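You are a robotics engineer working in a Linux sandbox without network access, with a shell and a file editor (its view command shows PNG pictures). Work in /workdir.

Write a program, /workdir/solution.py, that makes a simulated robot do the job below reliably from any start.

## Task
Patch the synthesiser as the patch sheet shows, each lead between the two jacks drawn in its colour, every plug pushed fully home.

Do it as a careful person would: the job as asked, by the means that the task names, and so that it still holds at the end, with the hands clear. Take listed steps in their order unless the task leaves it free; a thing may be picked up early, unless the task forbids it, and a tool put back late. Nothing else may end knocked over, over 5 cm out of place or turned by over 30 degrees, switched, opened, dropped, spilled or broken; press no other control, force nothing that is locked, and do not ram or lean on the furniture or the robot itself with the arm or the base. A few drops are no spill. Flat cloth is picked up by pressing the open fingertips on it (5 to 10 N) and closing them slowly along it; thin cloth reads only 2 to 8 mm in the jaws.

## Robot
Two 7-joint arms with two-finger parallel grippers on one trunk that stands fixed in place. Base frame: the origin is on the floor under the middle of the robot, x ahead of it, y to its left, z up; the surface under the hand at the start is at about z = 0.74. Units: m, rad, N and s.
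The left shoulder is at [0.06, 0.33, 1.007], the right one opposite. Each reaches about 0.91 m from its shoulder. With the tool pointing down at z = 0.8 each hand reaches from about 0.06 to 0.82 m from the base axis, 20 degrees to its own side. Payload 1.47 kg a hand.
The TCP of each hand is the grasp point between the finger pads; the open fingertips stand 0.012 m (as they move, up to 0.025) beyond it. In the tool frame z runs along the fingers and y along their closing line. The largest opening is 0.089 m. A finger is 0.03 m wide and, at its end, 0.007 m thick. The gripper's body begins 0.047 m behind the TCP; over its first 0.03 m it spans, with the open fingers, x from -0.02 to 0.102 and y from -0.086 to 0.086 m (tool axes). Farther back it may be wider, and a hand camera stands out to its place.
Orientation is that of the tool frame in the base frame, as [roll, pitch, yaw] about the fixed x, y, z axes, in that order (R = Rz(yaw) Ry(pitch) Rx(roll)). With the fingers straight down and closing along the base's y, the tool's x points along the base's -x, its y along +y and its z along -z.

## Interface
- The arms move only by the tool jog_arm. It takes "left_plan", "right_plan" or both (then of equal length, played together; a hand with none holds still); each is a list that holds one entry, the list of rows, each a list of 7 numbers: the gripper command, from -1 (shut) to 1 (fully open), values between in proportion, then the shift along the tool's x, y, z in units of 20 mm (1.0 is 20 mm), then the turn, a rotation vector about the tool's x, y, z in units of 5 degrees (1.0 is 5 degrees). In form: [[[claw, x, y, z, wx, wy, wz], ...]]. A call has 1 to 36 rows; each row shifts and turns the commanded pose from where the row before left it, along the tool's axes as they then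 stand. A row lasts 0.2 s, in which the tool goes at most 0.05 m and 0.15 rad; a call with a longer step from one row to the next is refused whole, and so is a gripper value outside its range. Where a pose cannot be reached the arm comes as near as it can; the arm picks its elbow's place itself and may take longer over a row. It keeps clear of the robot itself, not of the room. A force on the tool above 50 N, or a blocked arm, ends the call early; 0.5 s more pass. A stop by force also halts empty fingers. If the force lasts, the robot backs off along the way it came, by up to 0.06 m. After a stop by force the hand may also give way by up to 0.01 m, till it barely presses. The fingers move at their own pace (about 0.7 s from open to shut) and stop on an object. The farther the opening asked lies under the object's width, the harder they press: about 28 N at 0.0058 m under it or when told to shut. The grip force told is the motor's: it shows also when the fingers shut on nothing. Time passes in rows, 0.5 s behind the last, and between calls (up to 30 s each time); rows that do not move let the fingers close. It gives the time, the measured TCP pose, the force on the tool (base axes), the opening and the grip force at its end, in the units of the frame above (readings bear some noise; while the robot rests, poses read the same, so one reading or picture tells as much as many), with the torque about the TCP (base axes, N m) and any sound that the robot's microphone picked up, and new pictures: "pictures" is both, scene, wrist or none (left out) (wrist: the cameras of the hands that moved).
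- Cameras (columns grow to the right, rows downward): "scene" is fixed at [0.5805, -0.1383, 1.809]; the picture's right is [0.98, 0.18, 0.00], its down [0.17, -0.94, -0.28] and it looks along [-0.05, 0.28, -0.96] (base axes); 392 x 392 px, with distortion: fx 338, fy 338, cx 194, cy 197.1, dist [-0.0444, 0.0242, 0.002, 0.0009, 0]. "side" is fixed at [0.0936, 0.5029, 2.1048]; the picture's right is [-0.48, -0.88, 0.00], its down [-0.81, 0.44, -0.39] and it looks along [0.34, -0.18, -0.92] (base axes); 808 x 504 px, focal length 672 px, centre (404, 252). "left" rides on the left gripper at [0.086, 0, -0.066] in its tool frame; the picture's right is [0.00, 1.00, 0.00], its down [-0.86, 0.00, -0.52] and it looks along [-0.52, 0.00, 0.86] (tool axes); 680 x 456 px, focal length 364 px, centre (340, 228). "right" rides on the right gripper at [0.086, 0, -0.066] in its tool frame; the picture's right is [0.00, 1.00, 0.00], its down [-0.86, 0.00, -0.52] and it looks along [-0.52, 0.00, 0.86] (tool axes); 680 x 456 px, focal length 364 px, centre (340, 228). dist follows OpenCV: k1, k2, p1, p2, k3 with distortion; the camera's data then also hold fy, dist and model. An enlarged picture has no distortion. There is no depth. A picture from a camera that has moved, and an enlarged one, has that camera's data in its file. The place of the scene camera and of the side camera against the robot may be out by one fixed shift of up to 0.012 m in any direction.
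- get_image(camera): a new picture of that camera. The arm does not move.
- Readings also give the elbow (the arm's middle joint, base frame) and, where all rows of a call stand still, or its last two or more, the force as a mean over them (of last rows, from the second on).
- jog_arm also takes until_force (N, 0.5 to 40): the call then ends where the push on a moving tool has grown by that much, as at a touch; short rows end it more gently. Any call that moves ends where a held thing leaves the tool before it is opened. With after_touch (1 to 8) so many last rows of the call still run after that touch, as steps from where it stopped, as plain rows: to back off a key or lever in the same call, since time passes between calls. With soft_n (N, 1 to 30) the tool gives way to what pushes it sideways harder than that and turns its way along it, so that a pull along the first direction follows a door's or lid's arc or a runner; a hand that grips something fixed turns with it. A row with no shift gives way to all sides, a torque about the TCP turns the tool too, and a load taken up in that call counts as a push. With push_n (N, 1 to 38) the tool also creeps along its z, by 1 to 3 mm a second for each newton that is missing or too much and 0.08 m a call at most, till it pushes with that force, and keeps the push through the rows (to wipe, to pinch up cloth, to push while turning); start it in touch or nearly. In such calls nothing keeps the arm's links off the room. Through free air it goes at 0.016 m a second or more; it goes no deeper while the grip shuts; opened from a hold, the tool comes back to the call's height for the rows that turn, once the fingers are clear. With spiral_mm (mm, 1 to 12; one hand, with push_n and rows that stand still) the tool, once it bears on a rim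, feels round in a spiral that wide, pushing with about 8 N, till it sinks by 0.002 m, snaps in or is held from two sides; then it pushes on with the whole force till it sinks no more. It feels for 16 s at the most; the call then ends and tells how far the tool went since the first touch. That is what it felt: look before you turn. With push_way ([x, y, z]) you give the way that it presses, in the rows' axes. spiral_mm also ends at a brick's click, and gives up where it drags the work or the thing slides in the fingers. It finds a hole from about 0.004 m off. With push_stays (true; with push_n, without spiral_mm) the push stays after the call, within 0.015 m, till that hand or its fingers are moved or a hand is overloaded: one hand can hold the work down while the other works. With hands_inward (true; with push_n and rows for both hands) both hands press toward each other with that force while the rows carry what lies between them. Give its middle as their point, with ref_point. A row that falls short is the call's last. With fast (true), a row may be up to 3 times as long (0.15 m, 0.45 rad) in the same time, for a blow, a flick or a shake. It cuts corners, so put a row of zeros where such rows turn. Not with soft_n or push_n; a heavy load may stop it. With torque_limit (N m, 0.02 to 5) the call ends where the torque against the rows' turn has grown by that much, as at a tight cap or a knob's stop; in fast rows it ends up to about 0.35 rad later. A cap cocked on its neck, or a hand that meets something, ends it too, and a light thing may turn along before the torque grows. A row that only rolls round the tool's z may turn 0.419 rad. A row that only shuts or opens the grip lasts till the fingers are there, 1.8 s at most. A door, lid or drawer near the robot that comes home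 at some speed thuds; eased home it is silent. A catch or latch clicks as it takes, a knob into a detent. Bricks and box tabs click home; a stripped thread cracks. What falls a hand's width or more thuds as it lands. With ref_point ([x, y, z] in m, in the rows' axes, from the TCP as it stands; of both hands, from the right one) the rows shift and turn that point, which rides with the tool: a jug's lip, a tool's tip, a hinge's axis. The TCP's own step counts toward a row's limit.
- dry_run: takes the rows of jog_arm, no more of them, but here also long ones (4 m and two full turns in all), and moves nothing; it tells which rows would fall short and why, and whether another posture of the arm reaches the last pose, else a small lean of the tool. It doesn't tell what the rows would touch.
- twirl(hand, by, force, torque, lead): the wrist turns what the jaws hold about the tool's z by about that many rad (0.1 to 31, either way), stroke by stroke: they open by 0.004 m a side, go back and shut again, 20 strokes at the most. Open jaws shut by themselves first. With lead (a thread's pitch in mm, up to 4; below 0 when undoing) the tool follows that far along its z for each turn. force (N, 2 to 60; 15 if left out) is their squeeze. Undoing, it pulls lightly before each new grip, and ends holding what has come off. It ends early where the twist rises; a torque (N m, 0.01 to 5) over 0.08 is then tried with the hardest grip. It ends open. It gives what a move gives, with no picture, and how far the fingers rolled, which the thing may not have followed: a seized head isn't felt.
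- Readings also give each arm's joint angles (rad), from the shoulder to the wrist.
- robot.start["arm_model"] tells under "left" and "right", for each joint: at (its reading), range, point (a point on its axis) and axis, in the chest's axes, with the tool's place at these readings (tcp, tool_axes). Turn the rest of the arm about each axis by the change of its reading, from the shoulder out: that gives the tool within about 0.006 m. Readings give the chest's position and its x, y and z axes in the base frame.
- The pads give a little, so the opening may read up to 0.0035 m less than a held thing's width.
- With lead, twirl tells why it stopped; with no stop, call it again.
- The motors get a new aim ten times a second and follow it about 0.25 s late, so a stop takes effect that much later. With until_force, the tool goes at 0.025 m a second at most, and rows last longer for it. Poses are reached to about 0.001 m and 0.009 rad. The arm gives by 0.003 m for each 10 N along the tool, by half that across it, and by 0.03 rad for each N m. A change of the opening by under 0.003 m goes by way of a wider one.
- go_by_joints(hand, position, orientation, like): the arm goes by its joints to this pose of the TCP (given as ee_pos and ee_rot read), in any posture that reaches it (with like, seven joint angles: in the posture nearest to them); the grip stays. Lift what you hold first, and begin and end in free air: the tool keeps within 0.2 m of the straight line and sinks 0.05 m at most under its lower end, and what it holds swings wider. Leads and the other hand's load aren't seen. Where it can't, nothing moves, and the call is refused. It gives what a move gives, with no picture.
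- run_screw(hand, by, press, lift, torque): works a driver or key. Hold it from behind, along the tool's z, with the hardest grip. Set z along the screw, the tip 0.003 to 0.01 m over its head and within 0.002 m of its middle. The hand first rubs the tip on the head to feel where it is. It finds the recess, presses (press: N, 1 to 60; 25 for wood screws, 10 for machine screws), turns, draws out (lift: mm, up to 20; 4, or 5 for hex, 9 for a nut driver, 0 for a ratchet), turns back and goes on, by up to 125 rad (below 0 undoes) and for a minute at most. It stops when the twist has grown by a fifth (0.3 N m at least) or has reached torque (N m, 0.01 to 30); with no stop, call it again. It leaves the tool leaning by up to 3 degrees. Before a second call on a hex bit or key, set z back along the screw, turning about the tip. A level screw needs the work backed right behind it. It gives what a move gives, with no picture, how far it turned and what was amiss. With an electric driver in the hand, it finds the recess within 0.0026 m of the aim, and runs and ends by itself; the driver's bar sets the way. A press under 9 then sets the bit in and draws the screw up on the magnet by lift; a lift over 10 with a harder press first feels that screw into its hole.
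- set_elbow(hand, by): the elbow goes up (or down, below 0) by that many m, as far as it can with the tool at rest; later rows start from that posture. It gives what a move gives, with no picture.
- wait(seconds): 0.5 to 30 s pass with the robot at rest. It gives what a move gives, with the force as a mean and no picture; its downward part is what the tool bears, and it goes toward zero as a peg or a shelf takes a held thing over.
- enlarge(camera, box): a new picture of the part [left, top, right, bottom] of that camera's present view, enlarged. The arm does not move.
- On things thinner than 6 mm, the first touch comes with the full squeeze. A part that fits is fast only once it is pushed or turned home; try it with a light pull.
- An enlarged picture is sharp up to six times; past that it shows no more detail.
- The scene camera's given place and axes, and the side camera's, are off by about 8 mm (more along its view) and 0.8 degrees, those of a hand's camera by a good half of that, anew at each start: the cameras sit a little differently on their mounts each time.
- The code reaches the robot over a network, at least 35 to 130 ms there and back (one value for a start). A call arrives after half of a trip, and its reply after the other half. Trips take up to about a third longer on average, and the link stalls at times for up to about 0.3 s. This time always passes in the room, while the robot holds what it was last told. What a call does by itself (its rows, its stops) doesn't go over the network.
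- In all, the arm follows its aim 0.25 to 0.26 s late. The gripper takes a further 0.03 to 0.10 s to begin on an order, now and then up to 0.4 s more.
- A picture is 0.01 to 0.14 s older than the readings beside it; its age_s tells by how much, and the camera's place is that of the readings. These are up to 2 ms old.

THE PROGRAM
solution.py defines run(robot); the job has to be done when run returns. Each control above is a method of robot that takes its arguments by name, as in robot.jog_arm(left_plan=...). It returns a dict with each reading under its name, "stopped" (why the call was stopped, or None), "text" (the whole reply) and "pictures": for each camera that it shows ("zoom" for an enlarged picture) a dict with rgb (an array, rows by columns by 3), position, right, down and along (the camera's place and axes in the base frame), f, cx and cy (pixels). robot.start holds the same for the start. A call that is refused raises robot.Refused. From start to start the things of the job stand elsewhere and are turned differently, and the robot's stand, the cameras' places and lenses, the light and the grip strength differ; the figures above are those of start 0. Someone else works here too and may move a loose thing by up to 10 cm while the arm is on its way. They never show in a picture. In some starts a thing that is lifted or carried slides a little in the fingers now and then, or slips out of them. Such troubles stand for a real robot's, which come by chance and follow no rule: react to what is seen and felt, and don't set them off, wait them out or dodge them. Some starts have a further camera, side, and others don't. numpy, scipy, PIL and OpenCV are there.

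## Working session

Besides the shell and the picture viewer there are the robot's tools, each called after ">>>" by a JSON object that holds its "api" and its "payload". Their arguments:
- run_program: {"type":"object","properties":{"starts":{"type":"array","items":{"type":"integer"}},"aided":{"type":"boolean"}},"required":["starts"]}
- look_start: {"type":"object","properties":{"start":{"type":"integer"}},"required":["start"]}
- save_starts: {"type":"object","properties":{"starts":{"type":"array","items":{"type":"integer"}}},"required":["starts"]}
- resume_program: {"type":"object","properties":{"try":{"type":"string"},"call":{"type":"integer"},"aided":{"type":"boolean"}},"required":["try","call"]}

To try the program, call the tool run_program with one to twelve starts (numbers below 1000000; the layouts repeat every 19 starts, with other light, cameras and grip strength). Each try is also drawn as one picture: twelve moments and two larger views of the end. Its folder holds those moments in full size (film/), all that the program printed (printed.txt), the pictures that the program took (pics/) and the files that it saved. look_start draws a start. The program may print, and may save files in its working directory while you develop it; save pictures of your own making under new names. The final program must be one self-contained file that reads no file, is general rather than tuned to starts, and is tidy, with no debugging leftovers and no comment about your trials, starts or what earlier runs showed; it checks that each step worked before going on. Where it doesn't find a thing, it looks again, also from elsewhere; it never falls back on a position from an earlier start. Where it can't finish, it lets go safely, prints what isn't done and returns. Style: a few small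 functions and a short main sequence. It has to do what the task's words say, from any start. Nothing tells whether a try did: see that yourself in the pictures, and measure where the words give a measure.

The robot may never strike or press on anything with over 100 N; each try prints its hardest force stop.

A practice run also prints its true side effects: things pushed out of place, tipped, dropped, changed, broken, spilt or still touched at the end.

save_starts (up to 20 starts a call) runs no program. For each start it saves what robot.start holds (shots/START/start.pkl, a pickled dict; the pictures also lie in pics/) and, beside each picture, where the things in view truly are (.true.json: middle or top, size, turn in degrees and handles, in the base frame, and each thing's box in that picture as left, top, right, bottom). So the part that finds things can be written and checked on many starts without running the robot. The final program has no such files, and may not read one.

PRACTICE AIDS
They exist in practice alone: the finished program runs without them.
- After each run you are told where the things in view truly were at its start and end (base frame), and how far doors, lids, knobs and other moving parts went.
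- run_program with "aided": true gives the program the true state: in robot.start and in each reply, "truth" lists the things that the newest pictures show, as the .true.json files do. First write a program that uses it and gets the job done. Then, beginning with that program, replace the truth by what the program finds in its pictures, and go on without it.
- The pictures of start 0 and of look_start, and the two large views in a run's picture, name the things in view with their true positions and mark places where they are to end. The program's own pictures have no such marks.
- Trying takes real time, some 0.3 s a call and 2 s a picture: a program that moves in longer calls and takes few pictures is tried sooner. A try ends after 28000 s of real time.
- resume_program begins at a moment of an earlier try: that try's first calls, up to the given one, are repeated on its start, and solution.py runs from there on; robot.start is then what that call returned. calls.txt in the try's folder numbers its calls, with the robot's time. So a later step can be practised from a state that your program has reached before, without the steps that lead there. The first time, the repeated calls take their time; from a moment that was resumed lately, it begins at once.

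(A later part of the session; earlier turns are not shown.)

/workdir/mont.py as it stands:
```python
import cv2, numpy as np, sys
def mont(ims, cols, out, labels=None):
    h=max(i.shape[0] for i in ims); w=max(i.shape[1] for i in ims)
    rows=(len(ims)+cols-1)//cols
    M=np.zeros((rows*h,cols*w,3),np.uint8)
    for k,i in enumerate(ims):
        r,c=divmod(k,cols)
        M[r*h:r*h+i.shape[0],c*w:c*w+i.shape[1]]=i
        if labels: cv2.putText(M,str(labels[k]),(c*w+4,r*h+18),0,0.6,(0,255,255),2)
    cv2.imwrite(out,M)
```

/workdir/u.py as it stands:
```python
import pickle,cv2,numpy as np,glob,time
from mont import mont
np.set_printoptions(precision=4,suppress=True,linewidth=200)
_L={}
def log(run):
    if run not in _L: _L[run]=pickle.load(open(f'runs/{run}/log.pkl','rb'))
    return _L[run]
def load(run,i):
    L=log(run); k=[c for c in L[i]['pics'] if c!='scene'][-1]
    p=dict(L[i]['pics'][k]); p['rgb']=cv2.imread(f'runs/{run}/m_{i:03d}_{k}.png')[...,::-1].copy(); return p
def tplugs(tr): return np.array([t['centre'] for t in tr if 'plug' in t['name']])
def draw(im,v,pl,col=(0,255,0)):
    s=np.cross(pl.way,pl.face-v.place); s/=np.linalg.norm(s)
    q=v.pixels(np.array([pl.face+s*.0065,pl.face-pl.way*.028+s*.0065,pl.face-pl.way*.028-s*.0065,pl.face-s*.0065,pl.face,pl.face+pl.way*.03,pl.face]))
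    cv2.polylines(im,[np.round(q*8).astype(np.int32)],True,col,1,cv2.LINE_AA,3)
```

```bash
cd /workdir; cat src/b_vis.py; cat lg.py sm.py sh.py mkres.py mk.sh; cat src/z_dbg.py
```

```text
# Seeing

class View:
    """A hand camera's picture, corrected for the camera's mounting and colour cast."""

    def __init__(self, picture, mounting=np.zeros(6), cast=np.ones(3)):
        self.picture = picture
        self.rgb = (picture["rgb"] / cast).astype(np.float32)
        self.mount(mounting)

    def mount(self, mounting):
        axes = np.column_stack([self.picture[name] for name in ("right", "down", "along")])
        self.place, self.axes = self.picture["position"] + axes @ mounting[:3], axes @ turn(mounting[3:])
        return self

    def pixels(self, points):
        local = (points - self.place) @ self.axes
        centre = self.picture["cx"], self.picture["cy"]
        return local[..., :2] / np.maximum(local[..., 2:], 1e-3) * self.picture["f"] + centre

    def sample(self, points):
        """The picture's colours at a two-dimensional array of points in space; black outside it."""
        return cv2.remap(self.rgb, self.pixels(points).astype(np.float32), None, cv2.INTER_LINEAR)


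def patch(pose, half_x, half_y, pitch):
    """A raster of points in the x-y plane of a pose."""
    nx, ny = int(half_x / pitch), int(half_y / pitch)
    i, j = np.mgrid[-nx:nx + 1, -ny:ny + 1]
    return pose.place + (i[..., None] * pose.axes[:, 0] + j[..., None] * pose.axes[:, 1]) * pitch


def ring_mean(image, inner, outer):
    """Each pixel's mean over the ring between two radii, in pixels."""
    radius = np.hypot(*np.mgrid[-int(outer) - 1:int(outer) + 2, -int(outer) - 1:int(outer) + 2])
    kernel = np.clip(radius - inner + 0.5, 0, 1) * np.clip(outer - radius + 0.5, 0, 1)
    return cv2.filter2D(image, -1, (kernel / kernel.sum()).astype(np.float32))


def nut_marks(rgb):
    """Bright rings round dark holes, in a raster of one pixel to the millimetre."""
    grey = np.log(rgb.mean(axis=2) + 15)
    hole, rim, panel = (ring_mean(grey, *radii) for radii in ((-1, 2.6), (4.4, 6), (7.8, 9)))
    return np.clip(np.minimum(rim - hole, 1.5 * (rim - panel) + 0.1), 0, 0.5)


def dot_marks(rgb):
    """Inked discs on paper, in a raster of one pixel to the millimetre."""
    ink = np.log(rgb.min(axis=2) + 15)
    lightest_within = cv2.dilate(ink, cv2.getStructuringElement(cv2.MORPH_ELLIPSE, (9, 9)))
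    return np.clip(ring_mean(ink, 11, 13) - lightest_within, 0, 0.3) * (rgb.max(axis=2) > 0)


def grid_points(pose):
    return pose.place + GRID @ pose.axes.T


def find_grid(view, guess, reach, swing, marks):
    """Slide, turn and scale the jack grid in its plane; return its mean mark, pose and points."""
    points = patch(guess, reach + 0.09, reach + 0.17, 0.001)
    marked = cv2.GaussianBlur(cv2.dilate(marks(view.sample(points)), np.ones((3, 3))), (0, 0), 1.5)
    size, best = 2 * int(reach / 0.001) + 1, (-1,)
    corner = (np.array(marked.shape) - size) // 2
    for angle in np.radians(np.arange(-swing, swing + 1, 1.0)):
        for scale in np.arange(0.92, 1.09, 0.02):
            steps = np.round(GRID @ turn(UP * angle).T * scale / 0.001).astype(int)[:, :2] + corner
            total = sum(marked[i:i + size, j:j + size] for i, j in steps) / len(GRID)
            if total.max() > best[0]:
                found = points[tuple((steps + np.unravel_index(total.argmax(), total.shape)).T)]
                best = total.max(), Pose(found.mean(axis=0), guess.axes @ turn(UP * angle)), found
    return best


def find_nut(view, near, reach):
    """The middle of the empty jack within reach of a point, or None."""
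    points = patch(Pose(near, np.eye(3)), reach + 0.01, reach + 0.01, 0.00025)
    rgb = view.sample(points)
    grey = np.log(rgb.mean(axis=2) + 15)
    hole, rim, panel = (ring_mean(grey, *radii) for radii in ((-1, 13.6), (16.8, 24.8), (29.6, 36)))
    mark = (np.minimum(rim - hole, 0.15 + rim - panel) + 2 * rim - hole - panel)[40:-40, 40:-40]
    i, j = np.unravel_index(mark.argmax(), mark.shape)
    if mark[i, j] > 0.4 and 0 < min(i, j) and max(i, j) < len(mark) - 1 and rgb[i + 10:i + 70, j + 10:j + 70].any(axis=2).all():
        return points[i + 40, j + 40]
    return None


def calibrate(views, panel):
    """Fit the panel's pose and both cameras' mountings to the jacks seen in (hand, view) pairs."""
    def unpack(x):
        return Pose(x[:3], turn(UP * x[3])), {"left": x[4:10], "right": x[10:]}

    def misfit(x):
        pose, mounting = unpack(x)
        errors = [view.mount(mounting[hand]).pixels(grid_points(pose)[list(nuts)]) - list(nuts.values())
                  for hand, view, nuts in seen if nuts]
        return np.concatenate([np.concatenate(errors).ravel(), x[4:] / np.tile([0.008] * 3 + [0.016] * 3, 2)])

    x = np.r_[panel.place, np.radians(azimuth_of(panel.axes[:, 0])), np.zeros(12)]
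    for first in (True, False):
        panel, mounting = unpack(x)
        seen = []
        for hand, view in views:
            view.mount(mounting[hand])
            guesses = find_grid(view, panel, 0.03, 3, nut_marks)[2] if first else grid_points(panel)
            nuts = [find_nut(view, guess, 0.004) for guess in guesses]
            seen.append((hand, view, {k: view.pixels(nut) for k, nut in enumerate(nuts) if nut is not None}))
        if sum(len(nuts) >= 8 for _, _, nuts in seen) < len(views) - 1:
            raise Mishap("too few jacks were seen to calibrate the cameras")
        x = least_squares(misfit, x, loss="soft_l1", f_scale=0.5, x_scale=0.01).x
    return unpack(x)


def print_marks(view, panel, margin=0):
    """The panel's white lettering, lines and nuts, in a raster of one pixel to the millimetre."""
    points = patch(panel.moved(x=0.03), 0.0955 + margin / 1000, 0.1505 + margin / 1000, 0.001)
    grey = np.log(view.sample(points).min(axis=2) + 25)
    marks = np.clip(cv2.morphologyEx(grey, cv2.MORPH_TOPHAT, np.ones((5, 5))), 0, 0.5)
    return cv2.GaussianBlur(marks, (0, 0), 0.7) - cv2.GaussianBlur(marks, (0, 0), 4)


def match_panel(view, panel, pattern):
    """Where the panel's printed pattern lies now, and how well it matches there, up to 1."""
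    marks = print_marks(view, panel, 120)

    def cut_out(x, shape):
        """The marks about a middle shifted by x[:2] millimetres and turned by x[2] degrees."""
        axes = turn(UP * np.radians(x[2]))[:2, :2]
        corner = (np.array(marks.shape) - 1) / 2 + x[:2] - axes @ (np.array(shape) - 1) / 2
        return cv2.warpAffine(marks, np.column_stack([axes[::-1, ::-1], corner[::-1]]), shape[::-1], flags=cv2.WARP_INVERSE_MAP | cv2.INTER_CUBIC)

    def unlikeness(x):
        part = cut_out(x, pattern.shape)
        return -np.sum(part * pattern) / np.sqrt(np.sum(part ** 2) * np.sum(pattern[part != 0] ** 2) + 1e-9)

    def best_shift(angle):
        totals = cv2.matchTemplate(cut_out(np.array([0, 0, angle]), marks.shape), pattern, cv2.TM_CCORR)
        shift = np.subtract(np.unravel_index(totals.argmax(), totals.shape), 120)
        return totals.max(), (*turn(UP * np.radians(angle))[:2, :2] @ shift, angle)

    near, far = (minimize(unlikeness, start, method="Nelder-Mead", options={"initial_simplex": start + np.eye(4, 3) / 2, "xatol": 0.05})
                 for start in ((0, 0, 0), max(map(best_shift, range(-20, 21)))[1]))
    fit = far if far.fun < 1.25 * near.fun else near
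    middle = panel.moved(x=0.03 + fit.x[0] / 1000, y=fit.x[1] / 1000)
    return Pose(middle.place, panel.axes @ turn(UP * np.radians(fit.x[2]))).moved(x=-0.03), -fit.fun


def colour_cast(view, panel):
    """The tint that a camera gives to the neutral panel."""
    mean = view.sample(patch(panel, 0.038, 0.125, 0.001)).mean(axis=(0, 1))
    return mean / mean.mean()


def read_sheet(view, panel):
    """The two jacks (as indices of GRID) of each colour on the sheet behind the panel, or None."""
    guess = Pose(panel.place + (0.185, 0, 0.04), frame(heading(180, -15), UP))
    _, sheet, dots = find_grid(view, guess, 0.11, 6, dot_marks)
    jacks = {}
    for k, dot in enumerate(dots):
        around = view.sample(patch(Pose(dot, sheet.axes), 0.015, 0.015, 0.001))
        paper = np.percentile(around, 85, axis=(0, 1))
        ink = np.median(around[10:-10, 10:-10], axis=(0, 1)) / np.maximum(paper, 1)
        colour = max(TONES, key=lambda name: unit(ink) @ unit(np.array(TONES[name])))
        if colour != "white" or ink.max() > 0.8:
            jacks.setdefault(colour, []).append(k)
    return jacks if jacks and all(len(pair) == 2 for pair in jacks.values()) else None


@lru_cache(maxsize=None)
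def colour_table(colour):
    """How surely each colour, in steps of four, is that of such a lead: shaded, glossy or overexposed."""
    light, gloss = np.mgrid[15:320:3, 0:1:11j].reshape(2, -1, 1)
    gloss = gloss * light ** 2 / 900
    shades = np.hstack([np.minimum(light * TONES[colour] + gloss, 234), 0.25 * gloss])
    cells = np.moveaxis(np.mgrid[2:236:4, 2:236:4, 2:236:4], 0, -1)
    distance = cKDTree(shades).query(np.insert(cells, 3, 0, axis=-1), distance_upper_bound=30)[0]
    light = cells.max(axis=-1)
    lit = (light - 25) / 55 if colour == "white" else (np.ptp(cells, axis=-1) - 10) / (18 + 0.02 * light)
    return np.clip(2 - distance / (5 + 0.04 * light), 0, 1) * np.clip(lit, 0, 1)


def colour_match(rgb, colour):
    return colour_table(colour)[tuple(np.moveaxis(np.minimum(rgb, 234).astype(int) // 4, -1, 0))]


def plug_scores(view, colour, faces, ways, gap, bare, strictness=0.5):
    """How well each supposed plug fits the picture in colour and outline, up to 1."""
    sight = unit(faces - view.place)
    side = unit(np.cross(ways, sight))
    basis = np.stack([ways, side, np.cross(ways, side), np.cross(sight, side)], axis=1) / 1000
    gap = max(gap, 800 * np.linalg.norm(faces[0] - view.place) / view.picture["f"])
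    across, ahead = np.eye(4)[[1, 3]]

    def colours(rows):
        """Rows give millimetres along the plug, across it, round it towards the camera, and ahead in the picture."""
        return view.sample(faces[:, None] + np.array(rows) @ basis)

    def step(rows, offset):
        return np.linalg.norm(colours(rows + offset) - colours(rows - offset), axis=2)

    def edge(rows, normal, tangent):
        strength = np.maximum(step(rows, normal * gap) - step(rows, tangent * gap), 0)
        return (strength / (strength + 4 + 16 * min(TONES[colour]) ** 2)).mean(axis=1)

    def flanks(alongs, radii):
        return [edge([(along, sign * radius, 0, 0) for along, radius in np.broadcast(alongs, radii)], across, ahead) for sign in (1, -1)]

    def rim(along, offsets):
        return edge([(along, offset, np.sqrt(6.5 ** 2 - offset ** 2), 0) for offset in offsets], ahead, across)

    match = colour_match(colours([(-along, offset, 5, 0) for along in (4, 14, 24) for offset in (-3, 3)] + [(-36, 0, 3, 0)]), colour).mean(axis=1)
    barrel = [*flanks(np.linspace(-2, -26, 5), 6.5), rim(0, (-4, -1.5, 1.5, 4))]
    tail = np.mean([*flanks((-34, -37, -39), (3.8, 3.3, 3)), *flanks((-45, -48), 2.1), rim(-28, (-5.5, 5.5))], axis=0)
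    plain = 1 - edge([(-along, offset, 5, 0) for along in np.linspace(5, 23, 5) for offset in (-3, 3)], ahead, across)
    score = 0.14 * sum(barrel) + 0.2 * np.min(barrel, axis=0) + 0.38 * tail
    if bare:
        shaft = np.mean(flanks(np.linspace(8, 26, 4), 3.2), axis=0) + edge([(26.8, 0, 0, 3.2)], ahead, across) / 2
        score = 0.7 * score + 0.2 * (shaft - np.mean(flanks((35, 39, 43), 2.4), axis=0))
    return match ** strictness * plain * score


def sits_home(view, jack, colour):
    """Whether a plug of this colour stands on a jack, the foot of its barrel right on the nut."""
    facing = azimuth_of(view.place - jack)
    foot = [[jack + heading(facing + side) * BARREL_WIDTH / 2 + UP * height for side in (-35, 0, 35)] for height in (0.002, 0.004, 0.006)]
    faces = jack + np.mgrid[-1:2, -1:2, -1:4].reshape(3, -1).T / 1000
    return (colour_match(view.sample(np.array(foot)), colour).mean() > 0.52
            and plug_scores(view, colour, faces, np.tile(-UP, (len(faces), 1)), 0.6, False).max() > 0.38)


def stands_out(view, colour, faces, ways):
    """A quick sieve: how far each supposed barrel has the colour and differs from both its sides."""
    middles = faces - ways * BARREL / 2
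    side = unit(np.cross(ways, middles - view.place)) * 0.0105
    ahead, behind, left, right = (view.sample((middles + step).reshape(500, -1, 3)).reshape(-1, 3)
                                  for step in (ways * 0.008, ways * -0.008, side, -side))
    contrast = np.minimum(*(np.abs(beside - ahead).sum(axis=1) for beside in (left, right))) - np.abs(behind - ahead).sum(axis=1)
    return colour_match(ahead, colour) * np.tanh(2 * contrast / (ahead.sum(axis=1) + 10))


def find_plug(views, colour, guess, spread, apart_from=None, bare=True):
    """The plug of a colour that fits the views best.

    It is sought with its face near guess.place and its way near guess's x axis;
    spread bounds the shifts along x, y and z and the turns towards y and z.
    """
    def plugs(x):
        yaw, pitch = np.radians(x[:, 3:]).T
        local = np.column_stack([np.cos(yaw) * np.cos(pitch), np.sin(yaw) * np.cos(pitch), np.sin(pitch)])
        return guess.place + x[:, :3] @ guess.axes.T, local @ guess.axes.T

    def ranked(x, rate, count):
        faces, ways = plugs(x)
        score = np.mean([rate(view, faces, ways) for view in views], axis=0)
        if apart_from is not None:
            offset = faces - apart_from.face + (apart_from.way - ways) * BARREL / 2
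            score[np.linalg.norm(np.cross(offset, apart_from.way), axis=1) + np.abs(offset @ apart_from.way) / 4 < 0.011] = -1
        return x[np.argsort(-score)[:count]], score.max()

    random, spread = np.random.default_rng(0), np.array(spread, float)
    count, strictness = (300000, 1) if spread[1] > 0.06 else (30000, 0.5)
    x = random.uniform(-spread, spread, (count, 5))
    x, _ = ranked(x, lambda view, faces, ways: stands_out(view, colour, faces, ways), 4000)
    scatter = np.minimum(spread / 2, (0.004, 0.002, 0.004, 8, 8))
    for gap in np.geomspace(2.5, 0.3, 14):
        best, score = ranked(x, lambda view, faces, ways: plug_scores(view, colour, faces, ways, gap, bare, strictness), 100)
        young = np.repeat(best, 10, axis=0)
        young += random.normal(0, 0.4, (len(young), 1)) * (random.permutation(young) - young) * (gap < 1.5)
        x = np.vstack([best, np.clip(young + random.normal(size=young.shape) * scatter, -spread, spread)])
        scatter *= 0.78
    return Plug(*(part[0] for part in plugs(best)), score)

# lg.py RUN [from [to]] : compact log
import sys,glob
from u import *
from scipy.spatial.transform import Rotation as Rot
def f(v,n=3): return '('+','.join('%.*f'%(n,x) for x in v)+')'
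def line(L,i,run=None):
    r=L[i]; n=r['name']; s=f"{i} {r['who']}"
    if n=='find_plug':
        face,way,fit=r['out']; s+=f" PLUG {r['args'][1]} fit {fit:.2f} {f(face)} way {f(way,2)}"
        tr=L[r['args'][0][-1][1]].get('truth')
        if tr:
            T=tplugs(tr)
            if len(T):
                e=T-(face-.005*way); e=e[np.linalg.norm(e,axis=1).argmin()]*1000
                if np.linalg.norm(e)<28: s+=' truth-est '+f(e,1)
        return s
    if n=='find_nut': return s+' NUT '+('None' if r['out'] is None else f((r['out']-r['args'][1])*1000,1))
    if n=='calibrate': return s+' CAL '+f(r['out'][0][0],4)
    if n in('read_sheet','note','MISHAP'): return s+' '+n+' '+str(r['out']).replace('array','').replace(' ','')[:200]
    if n=='ERR': return s+' ERR '+r['text'].strip().split('\n')[-1][:300]
    if n=='match_panel': return s+' PANEL '+f((r['out'][0][0]-r['args'][1][0])*1000,1)+' %.2f'%r['out'][1]
    if n in('colour_cast','STATE','sits_home'): return None
    if n in('get_image','enlarge'): return None
    s+=f" t={r['time_s']:.0f} r{r['real']:.0f}"
    hs=[h for h in('left','right') if h+'_plan' in r['opts'] or r['opts'].get('hand')==h]
    for h in hs:
        s+=f" {h[0].upper()}{f(r[h+'_ee_pos'])} w{r[h+'_grip_width']*1000:.1f}"
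        F=r[h+'_force']
        if np.linalg.norm(F)>2.5: s+=' F'+f(F,0)
        if '-q' in sys.argv: s+=' q'+f(r[h+'_joint angles'][2:],1)
    ex=[l for l in r['text'].split('\n') if l and not l.startswith(('left','right','chest','time','truth','head','stops so far','hardest press'))]
    if ex: s+=' '+' | '.join('TOUCH' if 'as much as was asked' in l else l for l in ex)[:200]
    return s
if __name__=='__main__':
    a=[x for x in sys.argv[1:] if x!='-q']
    run=glob.glob('runs/'+a[0])[0][5:]; L=log(run)
    lo=int(a[1]) if len(a)>1 else 0; lo=lo if lo>=0 else max(len(L)+lo,0); hi=int(a[2]) if len(a)>2 else len(L)
    for i in range(lo,min(hi,len(L))):
        s=line(L,i)
        if s: print(s.replace('patch_lead.','').replace('advance.',''))
# sm.py NNN : summary of all starts of a run
import sys,glob,re
from u import *
for d in sorted(glob.glob(f'runs/{sys.argv[1]}_*'),key=lambda x:int(re.findall(r'\d+',x)[-1])):
    run=d[5:]
    try: L=log(run)
    except Exception as e: print(run,'no log'); continue
    cal=[r for r in L if r['name']=='calibrate']; S=cal[-1]['out'][0][0] if cal else np.zeros(3)
    mv=[(i,r) for i,r in enumerate(L) if 'left_elbow' in r]
    e=max((r['left_elbow'][1]-S[1],i) for i,r in mv)
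    print(f"== {run} S=({S[0]:.2f},{S[1]:.2f}) n={len(L)} t={mv[-1][1]['time_s']:.0f} real={sum(r['real'] for _,r in mv)/60:.0f}min elbow {e[0]:.3f}@{e[1]}", open(d+'/printed.txt').read().strip().replace('\n',' / ')[-150:])
    out=[]; lead=''
    for i,r in enumerate(L):
        if r['name']=='note' and r['who']=='lead': lead=r['out'][0]
        w=r['who'].replace('patch_lead.','').replace('advance.','')
        if r['name']=='MISHAP': out.append(f"{i} {lead} {w}: {r['out'][0][:90]}")
        if r['name']=='ERR' and 'Mishap' not in r['text']: out.append(f"{i} {lead} {w} ERR {r['text'].strip().splitlines()[-1][:150]}")
        if r['name']=='find_nut' and 'insert' in w and (r['out'] is None or np.linalg.norm(r['out']-r['args'][1])>.003): out.append(f"{i} {lead} nut "+('None' if r['out'] is None else str(((r['out']-r['args'][1])*1000).round(1))))
        if r['name']=='match_panel':
            dd=np.linalg.norm(r['out'][0][0]-r['args'][1][0])*1000
            if dd>4 or r['out'][1]<.33: out.append(f"{i} {lead} panel {dd:.1f}mm like {r['out'][1]:.2f}")
        if 'lift.feel' in r['who'] and r.get('stopped'):
            h='left' if 'left_plan' in r['opts'] else 'right'
            out.append(f"{i} {lead} SNAG {h[0]} z{r[h+'_ee_pos'][2]:.3f} F{r[h+'_force']} M{r[h+'_moment']}")
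        if 'opts' in r:
            for l in r['text'].split('\n'):
                if 'first touch' in l:
                    v=np.array(eval(l[l.index('['):]))*1000
                    if 'snap' not in r['text'] or v[2]<-31 or np.hypot(v[0],v[1])>3: out.append(f"{i} {lead} went {v.round(1)} {'snap' if 'snap' in r['text'] else 'NOSNAP'}")
                elif 'leant' in l or 'left the' in l or (l.startswith('heard') and 'snap' not in l) or 'short' in l: out.append(f"{i} {lead} {w}: {l[:110]}")
    print('\n'.join('   '+o for o in out[:int(sys.argv[2]) if len(sys.argv)>2 else 14]))
# sh.py NNN cols s:i s:i ... 
import sys
from u import *
ims=[cv2.imread(glob.glob(f"runs/{sys.argv[1]}_start{a.split(':')[0]}/m_{int(a.split(':')[1]):03d}_*.png")[0]) for a in sys.argv[3:]]
c=int(sys.argv[2])
if c>2: ims=[cv2.resize(i,None,fx=2/c,fy=2/c,interpolation=cv2.INTER_AREA) for i in ims]
mont(ims,c,'v/a.png',sys.argv[3:])
# mkres.py RUN IDX codefile : solution.py that resumes before log entry IDX with the Patcher's state restored; code defines test(p, arms, robot)
import sys,base64,pickle,subprocess,zlib
from u import *
subprocess.run(['./mk.sh','9'],stdout=subprocess.DEVNULL)
import P
run,idx=sys.argv[1],int(sys.argv[2]); L=log(run)
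calls=sum('opts' in r for r in L[:idx])
import re
pre=open(f'runs/{run}/calls.txt').read().splitlines()
base=int(pre[0].split()[0])-1
def state(L,idx,run):
    if L and L[0]['name']=='STATE': st=dict(L[0]['out'])
    else:
        c=[r for r in L if r['name']=='calibrate'][-1]; (pl,ax),mount=c['out']; panel=P.Pose(np.array(pl),np.array(ax))
        views=[]
        for h,(_,i) in c['args'][0]:
            pic=dict(L[i]['pics'][h]); pic['rgb']=cv2.imread(f'runs/{run}/m_{i:03d}_{h}.png')[...,::-1]; views.append((h,P.View(pic,mount[h])))
        st=dict(origin=np.array(c['args'][1][0]),panel=tuple(panel),mount=mount,pattern=np.mean([P.print_marks(v,panel) for _,v in views],axis=0),
          cast={h:P.colour_cast(v,panel) for h,v in views},sheet=[r for r in L if r['name']=='read_sheet'][-1]['out'],seated={},grasp=None)
        i0=max(i for i,r in enumerate(L) if r['name']=='read_sheet'); st['tray']={}
        for i in range(i0,i0+8):
            for h,pic in L[i]['pics'].items():
                if h in st['tray']: continue
                pic=dict(pic); pic['jpg']=cv2.imencode('.jpg',cv2.imread(f'runs/{run}/m_{i:03d}_{h}.png'))[1].tobytes(); st['tray'][h]=pic
    st['seated']=dict(st['seated']); last=None
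    for r in L[:idx]:
        if r['name']=='match_panel': st['panel']=tuple(np.array(a) for a in r['args'][1])
        if r['name']=='note' and r['who']=='insert':
            jack,g,a=r['out']; st['grasp']=tuple(g); k=int(np.linalg.norm(P.grid_points(P.Pose(*st['panel']))-jack,axis=1).argmin()); last=(k,a[0])
        if 'opts' in r and 'snap' in str(r.get('heard')) and last: st['seated'][last[0]]=last[1]
    return st
st=state(L,idx,run)
src=open('solution.py').read()
src+=f'''
import base64 as _b,zlib as _z
_ST=_pk.loads(_z.decompress(_b.b64decode({base64.b64encode(zlib.compress(pickle.dumps(st)))!r})))
def _main(robot):
    _LOG.append(dict(name='STATE',who='',out=_ST,pics={{}}))
    p=Patcher(robot); a=p.arms
    p.origin,p.panel,p.pattern,p.sheet,p.seated=_ST['origin'],Pose(*_ST['panel']),_ST['pattern'],{c:_ST['sheet'][c] for c in lead_order(_ST['sheet'])},set(_ST['seated'])
    p.grasp=_ST['grasp'] and Plug(*_ST['grasp']); a.mounting,a.cast=_ST['mount'],_ST['cast']
    p.tray_views={{h:View(dict(c,rgb=cv2.imdecode(np.frombuffer(c['jpg'],np.uint8),1)[...,::-1]),a.mounting[h],a.cast[h]) for h,c in _ST['tray'].items()}}
    for h in SHOULDER: a.opening[h]=0 if a.reading[h+'_finger_force']>8 else a.width(h)
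    test(p,a,robot)
def shot(robot,*cams):
    for c in cams:
        if c=='scene': robot.enlarge(camera='scene',box=[130,100,260,230])
        else: robot.get_image(camera=c)
'''+open(sys.argv[3]).read()
open('solution.py','w').write(src); import solution
print('resume',run,'call',base+calls,'seated',st['seated'])
#!/bin/bash
# mk.sh [LIMIT|final]
cd /workdir; cat src/a_geo.py src/b_vis.py src/c_arm.py src/d_job.py > P.py
if [ "$1" = final ]; then cp P.py solution.py; else (cat P.py; sed "s/^_LIMIT=99/_LIMIT=${1:-99}/; s/^_ONLY=None/_ONLY='$2'/" src/z_dbg.py) > solution.py; fi
python3 -c "import solution" && wc -l solution.py


# ---- practice only ----
import pickle as _pk, sys as _sys, time as _tm, traceback as _tb
_LOG=[]
def _who():
    f=_sys._getframe(2); out=[]
    while f:
        n=f.f_code.co_name
        if n in ('_main','run'): break
        if not n.startswith(('<','_')) and n not in('play',): out.append(n)
        f=f.f_back
    return '.'.join(out[::-1][-3:])
def _save(): _pk.dump(_LOG,open('log.pkl','wb'))
class _Proxy:
    def __init__(s,r): s._r=r; s.start=r.start; s.Refused=r.Refused
    def __getattr__(s,name):
        def _call(**k):
            who=_who(); t=_tm.time()
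            try: o=getattr(s._r,name)(**k)
            except Exception as e:
                _LOG.append(dict(name='ERR',who=who,text=name+' '+repr(e),pics={})); raise
            rec={a:b for a,b in o.items() if a!='pictures'}
            rec.update(name=name,who=who,real=_tm.time()-t,opts={a:(len(b[0]) if a.endswith('plan') else b) for a,b in k.items()},pics={})
            for c,p in (o.get('pictures') or {}).items():
                p['index']=len(_LOG); rec['pics'][c]={a:b for a,b in p.items() if a!='rgb'}
                cv2.imwrite(f'm_{len(_LOG):03d}_{c}.png',p['rgb'][...,::-1])
            _LOG.append(rec)
            if len(_LOG)%10==0: _save()
            return o
        return _call
def _plain(x):
    if isinstance(x,View): return ('view',x.picture.get('index'))
    if isinstance(x,(tuple,list)): return [_plain(a) for a in x]
    if isinstance(x,dict): return {a:_plain(b) for a,b in x.items()}
    if isinstance(x,np.ndarray) and x.size>99: return None
    return x.__name__ if callable(x) else x
def _spy(name):
    fn=globals()[name]
    def _w(*a,**k):
        who=_who(); t=_tm.process_time(); o=fn(*a,**k)
        if 'calibrate' not in who: _LOG.append(dict(name=name,who=who,args=_plain(a),kw=_plain(k),out=_plain(o),cpu=_tm.process_time()-t,pics={}))
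        return o
    globals()[name]=_w
for _n in ('find_plug','find_nut','calibrate','read_sheet','colour_cast','match_panel','sits_home'): _spy(_n)
_P=[]
_init=Patcher.__init__
def _pinit(s,r): _init(s,r); _P.append(s)
Patcher.__init__=_pinit
_over=Patcher.insert
def _ins(s,jack,*a,**k):
    _LOG.append(dict(name='note',who='insert',out=_plain((s.jack(jack),tuple(s.grasp),(s.camera_side(jack),))),pics={})); return _over(s,jack,*a,**k)
Patcher.insert=_ins
_feel=Arms.feel
def _fl(s,hand,goal,force,step):
    o=_feel(s,hand,goal,force,step)
    if o and force==8: s.robot.get_image(camera=hand); s.robot.enlarge(camera='scene',box=[140,120,260,240])
    return o
Arms.feel=_fl
_minit=Mishap.__init__
def _mi(s,*a): _LOG.append(dict(name='MISHAP',who=_who(),out=a,pics={})); _minit(s,*a)
Mishap.__init__=_mi
class _Enough(BaseException): pass
_lead=Patcher.patch_lead
_LIMIT=99
def _pl(s,*a,**k):
    if len(s.seated)>=2*_LIMIT: raise _Enough()
    _LOG.append(dict(name='note',who='lead',out=a,pics={})); return _lead(s,*a,**k)
Patcher.patch_lead=_pl
_ONLY=None
_order=lead_order
def lead_order(sh): return _ONLY.split(',') if _ONLY else _order(sh)
_main=run
def run(robot):
    r=_Proxy(robot)
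    try: _main(r)
    except _Enough: pass
    except Exception as e:
        _LOG.append(dict(name='ERR',who='',text=_tb.format_exc(),pics={})); print('ERR',repr(e)[:200])
    for c in ('left','right'): r.get_image(camera=c)
    r.enlarge(camera='scene',box=[110,110,290,290])
    _save(); print('leads',len(_P[0].seated)/2,'mishaps',sum(x['name']=='MISHAP' for x in _LOG))
```

```bash
cd /workdir; ls runs | tail -30; ls runs/021_start48 runs/021_start48/pics | head -40; python3 lg.py 021_start48 530 600
```

```text
015_start7
016_start7
017_start14
017_start17
017_start18
017_start20
017_start21
017_start26
017_start29
017_start32
018_start29
019_start14
020_start0
020_start10
020_start12
020_start13
020_start2
020_start3
020_start5
020_start8
021_start101
021_start1234
021_start222
021_start24680
021_start333
021_start45
021_start48
021_start5678
021_start58
021_start777777
runs/021_start48:
calls.txt
film
film.png
log.pkl
m_002_left.png
m_004_left.png
m_006_left.png
m_008_left.png
m_011_right.png
m_013_right.png
m_015_right.png
m_024_right.png
m_027_left.png
m_028_right.png
m_036_right.png
m_040_right.png
m_050_left.png
m_057_right.png
m_060_right.png
m_066_left.png
m_069_left.png
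m_077_left.png
m_085_left.png
m_088_left.png
m_100_right.png
m_104_right.png
m_114_left.png
m_121_right.png
m_124_right.png
m_130_left.png
m_133_left.png
m_141_left.png
m_149_left.png
m_152_left.png
m_164_left.png
m_168_left.png
m_176_left.png
m_177_right.png
m_186_left.png
530 take.move t=920 r7 L(0.625,-0.129,1.174) w39.9
531 take.pinch.grip t=921 r3 L(0.625,-0.129,1.174) w12.9
532 take.grip t=922 r3 R(0.680,-0.140,1.154) w34.9
533 take.move t=923 r2 R(0.679,-0.196,1.154) w34.9
534 catch.move t=925 r6 L(0.626,-0.126,1.236) w12.9 R(0.587,-0.216,0.933) w70.0
536 catch PLUG orange fit 0.95 (0.588,-0.132,0.960) way (0.08,0.01,-1.00)
537 catch.move t=928 r5 R(0.587,-0.181,0.938) w70.0
539 catch PLUG orange fit 0.91 (0.586,-0.127,0.963) way (0.06,0.07,-1.00)
540 catch.pinch_shaft.move t=930 r4 R(0.588,-0.136,0.938) w70.0
541 pinch_shaft.pinch.grip t=931 r2 R(0.588,-0.136,0.939) w6.1
542 plug_first.move t=935 r10 L(0.539,0.070,1.025) w12.9 R(0.451,-0.086,0.903) w6.1
543 insert note [([0.538,0.07,0.7902]),[([-0.0005,-0.,0.0348]),([-0.0012,0.,1.]),1.0],[115]]
545 plug_first.insert.relocate PANEL (-0.8,-0.9,0.0) 0.61
546 plug_first.insert.move t=938 r11 L(0.538,0.071,0.869) w12.9
548 plug_first.insert.relocate PANEL (-0.6,0.3,0.0) 0.49
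549 plug_first.insert.move t=940 r10 L(0.538,0.071,0.859) w12.9
550 plug_first.insert.push t=944 r22 L(0.538,0.070,0.825) w12.9 the left tool went since the first touch: [-0.0004, -0.0001, -0.0287] | heard: snap | stopped in row 3 (left hand): it sank and bears again, or is held from two sides; the commanded pose is now the me
551 insert.leave_plug.grip t=945 r5 L(0.538,0.070,0.826) w21.7
552 leave_plug.lift.feel t=948 r15 L(0.535,0.081,0.866) w20.7 F(2,1,-5) TOUCH
555 leave_plug.lift.move t=950 r9 L(0.535,0.073,0.849) w21.7
556 leave_plug.lift.feel t=951 r9 L(0.535,0.079,0.864) w20.6 F(4,0,-4) TOUCH
559 leave_plug.lift.move t=954 r13 L(0.535,0.072,0.845) w21.5
560 leave_plug.lift.feel t=956 r9 L(0.535,0.076,0.856) w20.9 F(2,0,-4) TOUCH
563 leave_plug.lift.move t=959 r16 L(0.535,0.071,0.839) w21.5
564 leave_plug.lift.feel t=961 r9 L(0.536,0.076,0.857) w21.2 F(2,-0,-4) TOUCH
567 leave_plug.lift.move t=969 r59 L(0.539,0.075,0.843) w21.9 F(6,2,-1)
568 leave_plug.lift.move t=970 r10 L(0.542,0.080,0.843) w21.1 F(1,5,1) stopped in row 4 (right hand): the held thing left the tool; the commanded pose is now the measured one
569 leave_plug.lift.move MISHAP ('amovewasstopped:stoppedinrow4(righthand):theheldthingleftthetool;thecommandedposeisnowthemeasuredone',)
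570 unplug.straddle.grip t=971 r8 L(0.542,0.080,0.843) w23.8 F(1,3,0)
571 look_from.withdraw.move t=972 r7 R(0.469,-0.104,0.904) w0.0
572 withdraw.lift.feel t=978 r37 R(0.469,-0.104,1.030) w0.0
573 look_from.withdraw.swing t=983 r24 R(0.550,-0.276,1.020) w0.0
574 look_from.withdraw.move t=984 r7 L(0.541,0.078,0.866) w23.8
575 withdraw.lift.feel t=987 r18 L(0.541,0.078,0.927) w24.4 TOUCH
578 withdraw.lift.move t=989 r8 L(0.542,0.078,0.906) w24.4
579 withdraw.lift.feel t=995 r13 L(0.541,0.078,1.030) w24.4
580 look_from.withdraw.swing t=998 r3 L(0.539,0.333,1.081) w24.4
581 straddle.look_from.swing t=1002 r4 L(0.521,0.106,1.050) w24.4
582 straddle.look_from.move t=1003 r2 L(0.521,0.107,1.050) w24.4
584 unplug.straddle.move t=1005 r4 L(0.538,0.068,0.880) w24.4
585 unplug.straddle.move t=1007 r9 L(0.542,0.066,0.853) w31.7 F(-12,2,40)
586 unplug.straddle.move t=1008 r6 L(0.543,0.067,0.856) w36.2 F(-4,2,10) stopped in row 2 (left hand): the force on the tool passed its limit at 57 N (the readings are from after the stop); the commanded pose is now the measured one
587 unplug.straddle.move MISHAP ('amovewasstopped:stoppedinrow2(lefthand):theforceonthetoolpasseditslimitat57N(thereadingsarefromafterthestop);thecommandedposeisnowthemeasuredone',)
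588 unplug.straddle.grip t=1009 r5 L(0.544,0.067,0.857) w25.1 F(-4,3,13)
589 unplug.straddle.move t=1011 r7 L(0.543,0.066,0.857) w31.4 F(-3,3,11) stopped in row 5 (left hand): the force on the tool passed its limit at 53 N (the readings are from after the stop); the commanded pose is now the measured one
590 unplug.straddle.move MISHAP ('amovewasstopped:stoppedinrow5(lefthand):theforceonthetoolpasseditslimitat53N(thereadingsarefromafterthestop);thecommandedposeisnowthemeasuredone',)
591 unplug.straddle.grip t=1012 r7 L(0.543,0.066,0.857) w25.2 F(-4,4,13)
592 unplug.straddle.move t=1014 r14 L(0.543,0.066,0.848) w32.9 F(-9,5,43)
593 unplug.straddle.move t=1015 r7 L(0.541,0.064,0.851) w28.4 F(-9,0,12) stopped in row 3 (left hand): the force on the tool passed its limit at 51 N (the readings are from after the stop); the commanded pose is now the measured one
594 unplug.straddle.move MISHAP ('amovewasstopped:stoppedinrow3(lefthand):theforceonthetoolpasseditslimitat51N(thereadingsarefromafterthestop);thecommandedposeisnowthemeasuredone',)
595 unplug.straddle.grip t=1016 r5 L(0.543,0.064,0.851) w26.6 F(-7,0,13)
596 unplug.straddle.move t=1018 r15 L(0.540,0.063,0.844) w31.6 F(-14,-1,37)
597 unplug.pinch.grip t=1019 r9 L(0.541,0.063,0.844) w23.8 F(-15,0,37)
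598 unplug.pinch.grip t=1022 r19 L(0.541,0.065,0.856) w24.5 F(-1,1,4)
599 unplug.leave_plug.grip t=1023 r7 L(0.541,0.065,0.856) w22.5 F(-2,2,4)
```

```bash
cd /workdir; ls runs/021_start48/m_55* runs/021_start48/m_56*; python3 sh.py 021 3 48:544 48:547 48:553 48:554 48:561 48:562 222:557 222:558 5678:572
```

```text
runs/021_start48/m_553_left.png
runs/021_start48/m_554_zoom.png
runs/021_start48/m_557_left.png
runs/021_start48/m_558_zoom.png
runs/021_start48/m_561_left.png
runs/021_start48/m_562_zoom.png
runs/021_start48/m_565_left.png
runs/021_start48/m_566_zoom.png
```

View /workdir/v/a.png

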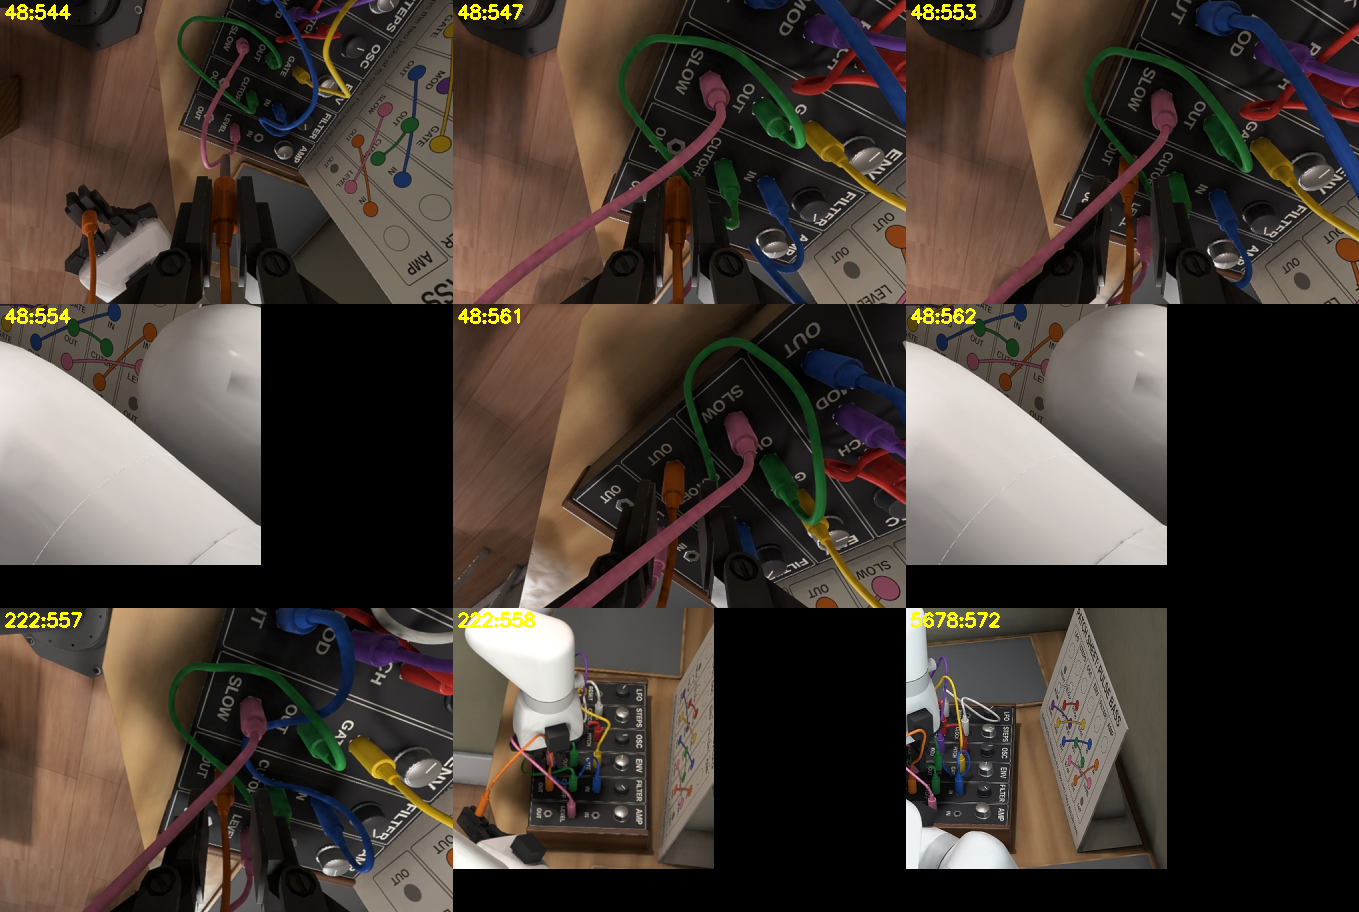

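```bash
cd /workdir; python3 sh.py 021 2 48:535 48:538 48:557 48:565; ls runs/021_start48/film | head -20
```

```text
00_0s.png
01_47s.png
02_86s.png
03_129s.png
04_201s.png
05_297s.png
06_435s.png
07_620s.png
08_855s.png
09_1002s.png
10_1172s.png
11_1343s.png
```

View /workdir/v/a.png

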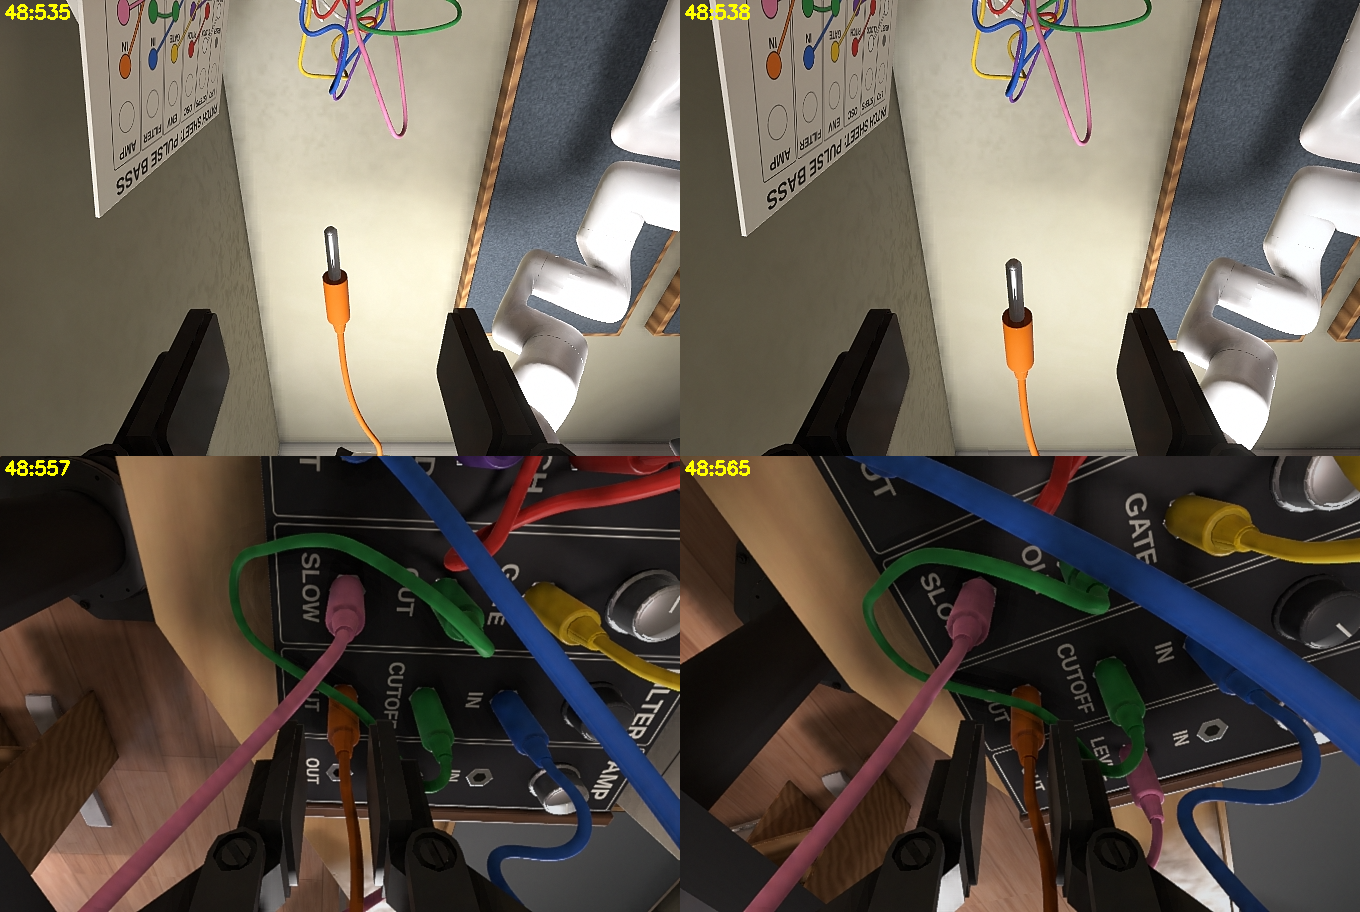

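```bash
cd /workdir; python3 sh.py 021 2 48:176 48:177 48:186 48:544; python3 - <<'E'
from u import *
import glob
for d in sorted(glob.glob('runs/017_*'))+sorted(glob.glob('runs/021_*')):
    L=log(d[5:]); lead=''; out=[]
    for i,r in enumerate(L):
        if r['name']=='note' and r['who']=='lead': lead=r['out'][0]
        if lead=='orange' and r['name']=='note' and r['who']=='insert':
            out.append(i)
    i=out[0] if out else None
    if i:
        s=''
        for r in L[i+6:i+14]:
            if 'left_force' in r: s+=f" {r['who'].split('.')[-1]} z{r['left_ee_pos'][2]:.3f} {np.linalg.norm(r['left_force']):.0f}N"
        print(d[5:],out[:2],s)
E
```

```text
017_start21 [566, 597]  move z0.858 0N push z0.826 1N grip z0.827 1N feel z0.866 4N move z0.853 0N feel z0.866 4N
021_start101 [541, 560]  move z0.858 1N push z0.825 2N grip z0.825 1N feel z1.050 1N swing z1.080 1N move z1.014 1N
021_start1234 [547, 612]  move z0.860 1N push z0.826 1N grip z0.826 1N feel z0.866 6N move z0.849 1N feel z0.862 4N
021_start222 [547, 662]  move z0.858 1N push z0.826 1N grip z0.826 2N feel z0.866 4N move z0.849 1N feel z0.863 5N
021_start24680 [559, 1930]  move z0.858 1N push z0.821 1N grip z0.821 3N feel z0.869 6N move z0.850 1N feel z0.864 5N
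021_start333 [556, 677]  move z0.859 1N push z0.825 2N grip z0.826 2N feel z0.867 5N move z0.849 1N feel z0.863 5N
021_start45 [549, 568]  move z0.860 1N push z0.827 0N grip z0.827 1N feel z1.050 1N swing z1.080 1N move z1.010 1N
021_start48 [543]  move z0.859 1N push z0.825 1N grip z0.826 2N feel z0.866 6N move z0.849 1N feel z0.864 6N
021_start5678 [561]  move z0.858 1N push z0.823 2N grip z0.823 1N feel z0.854 5N move z0.837 1N feel z0.856 4N
021_start58 [557, 576]  move z0.858 2N push z0.823 1N grip z0.823 2N feel z1.048 1N swing z1.080 1N move z1.010 1N
021_start777777 [564]  move z0.859 1N push z0.828 1N grip z0.828 2N feel z0.858 5N move z0.839 0N feel z0.853 4N
```

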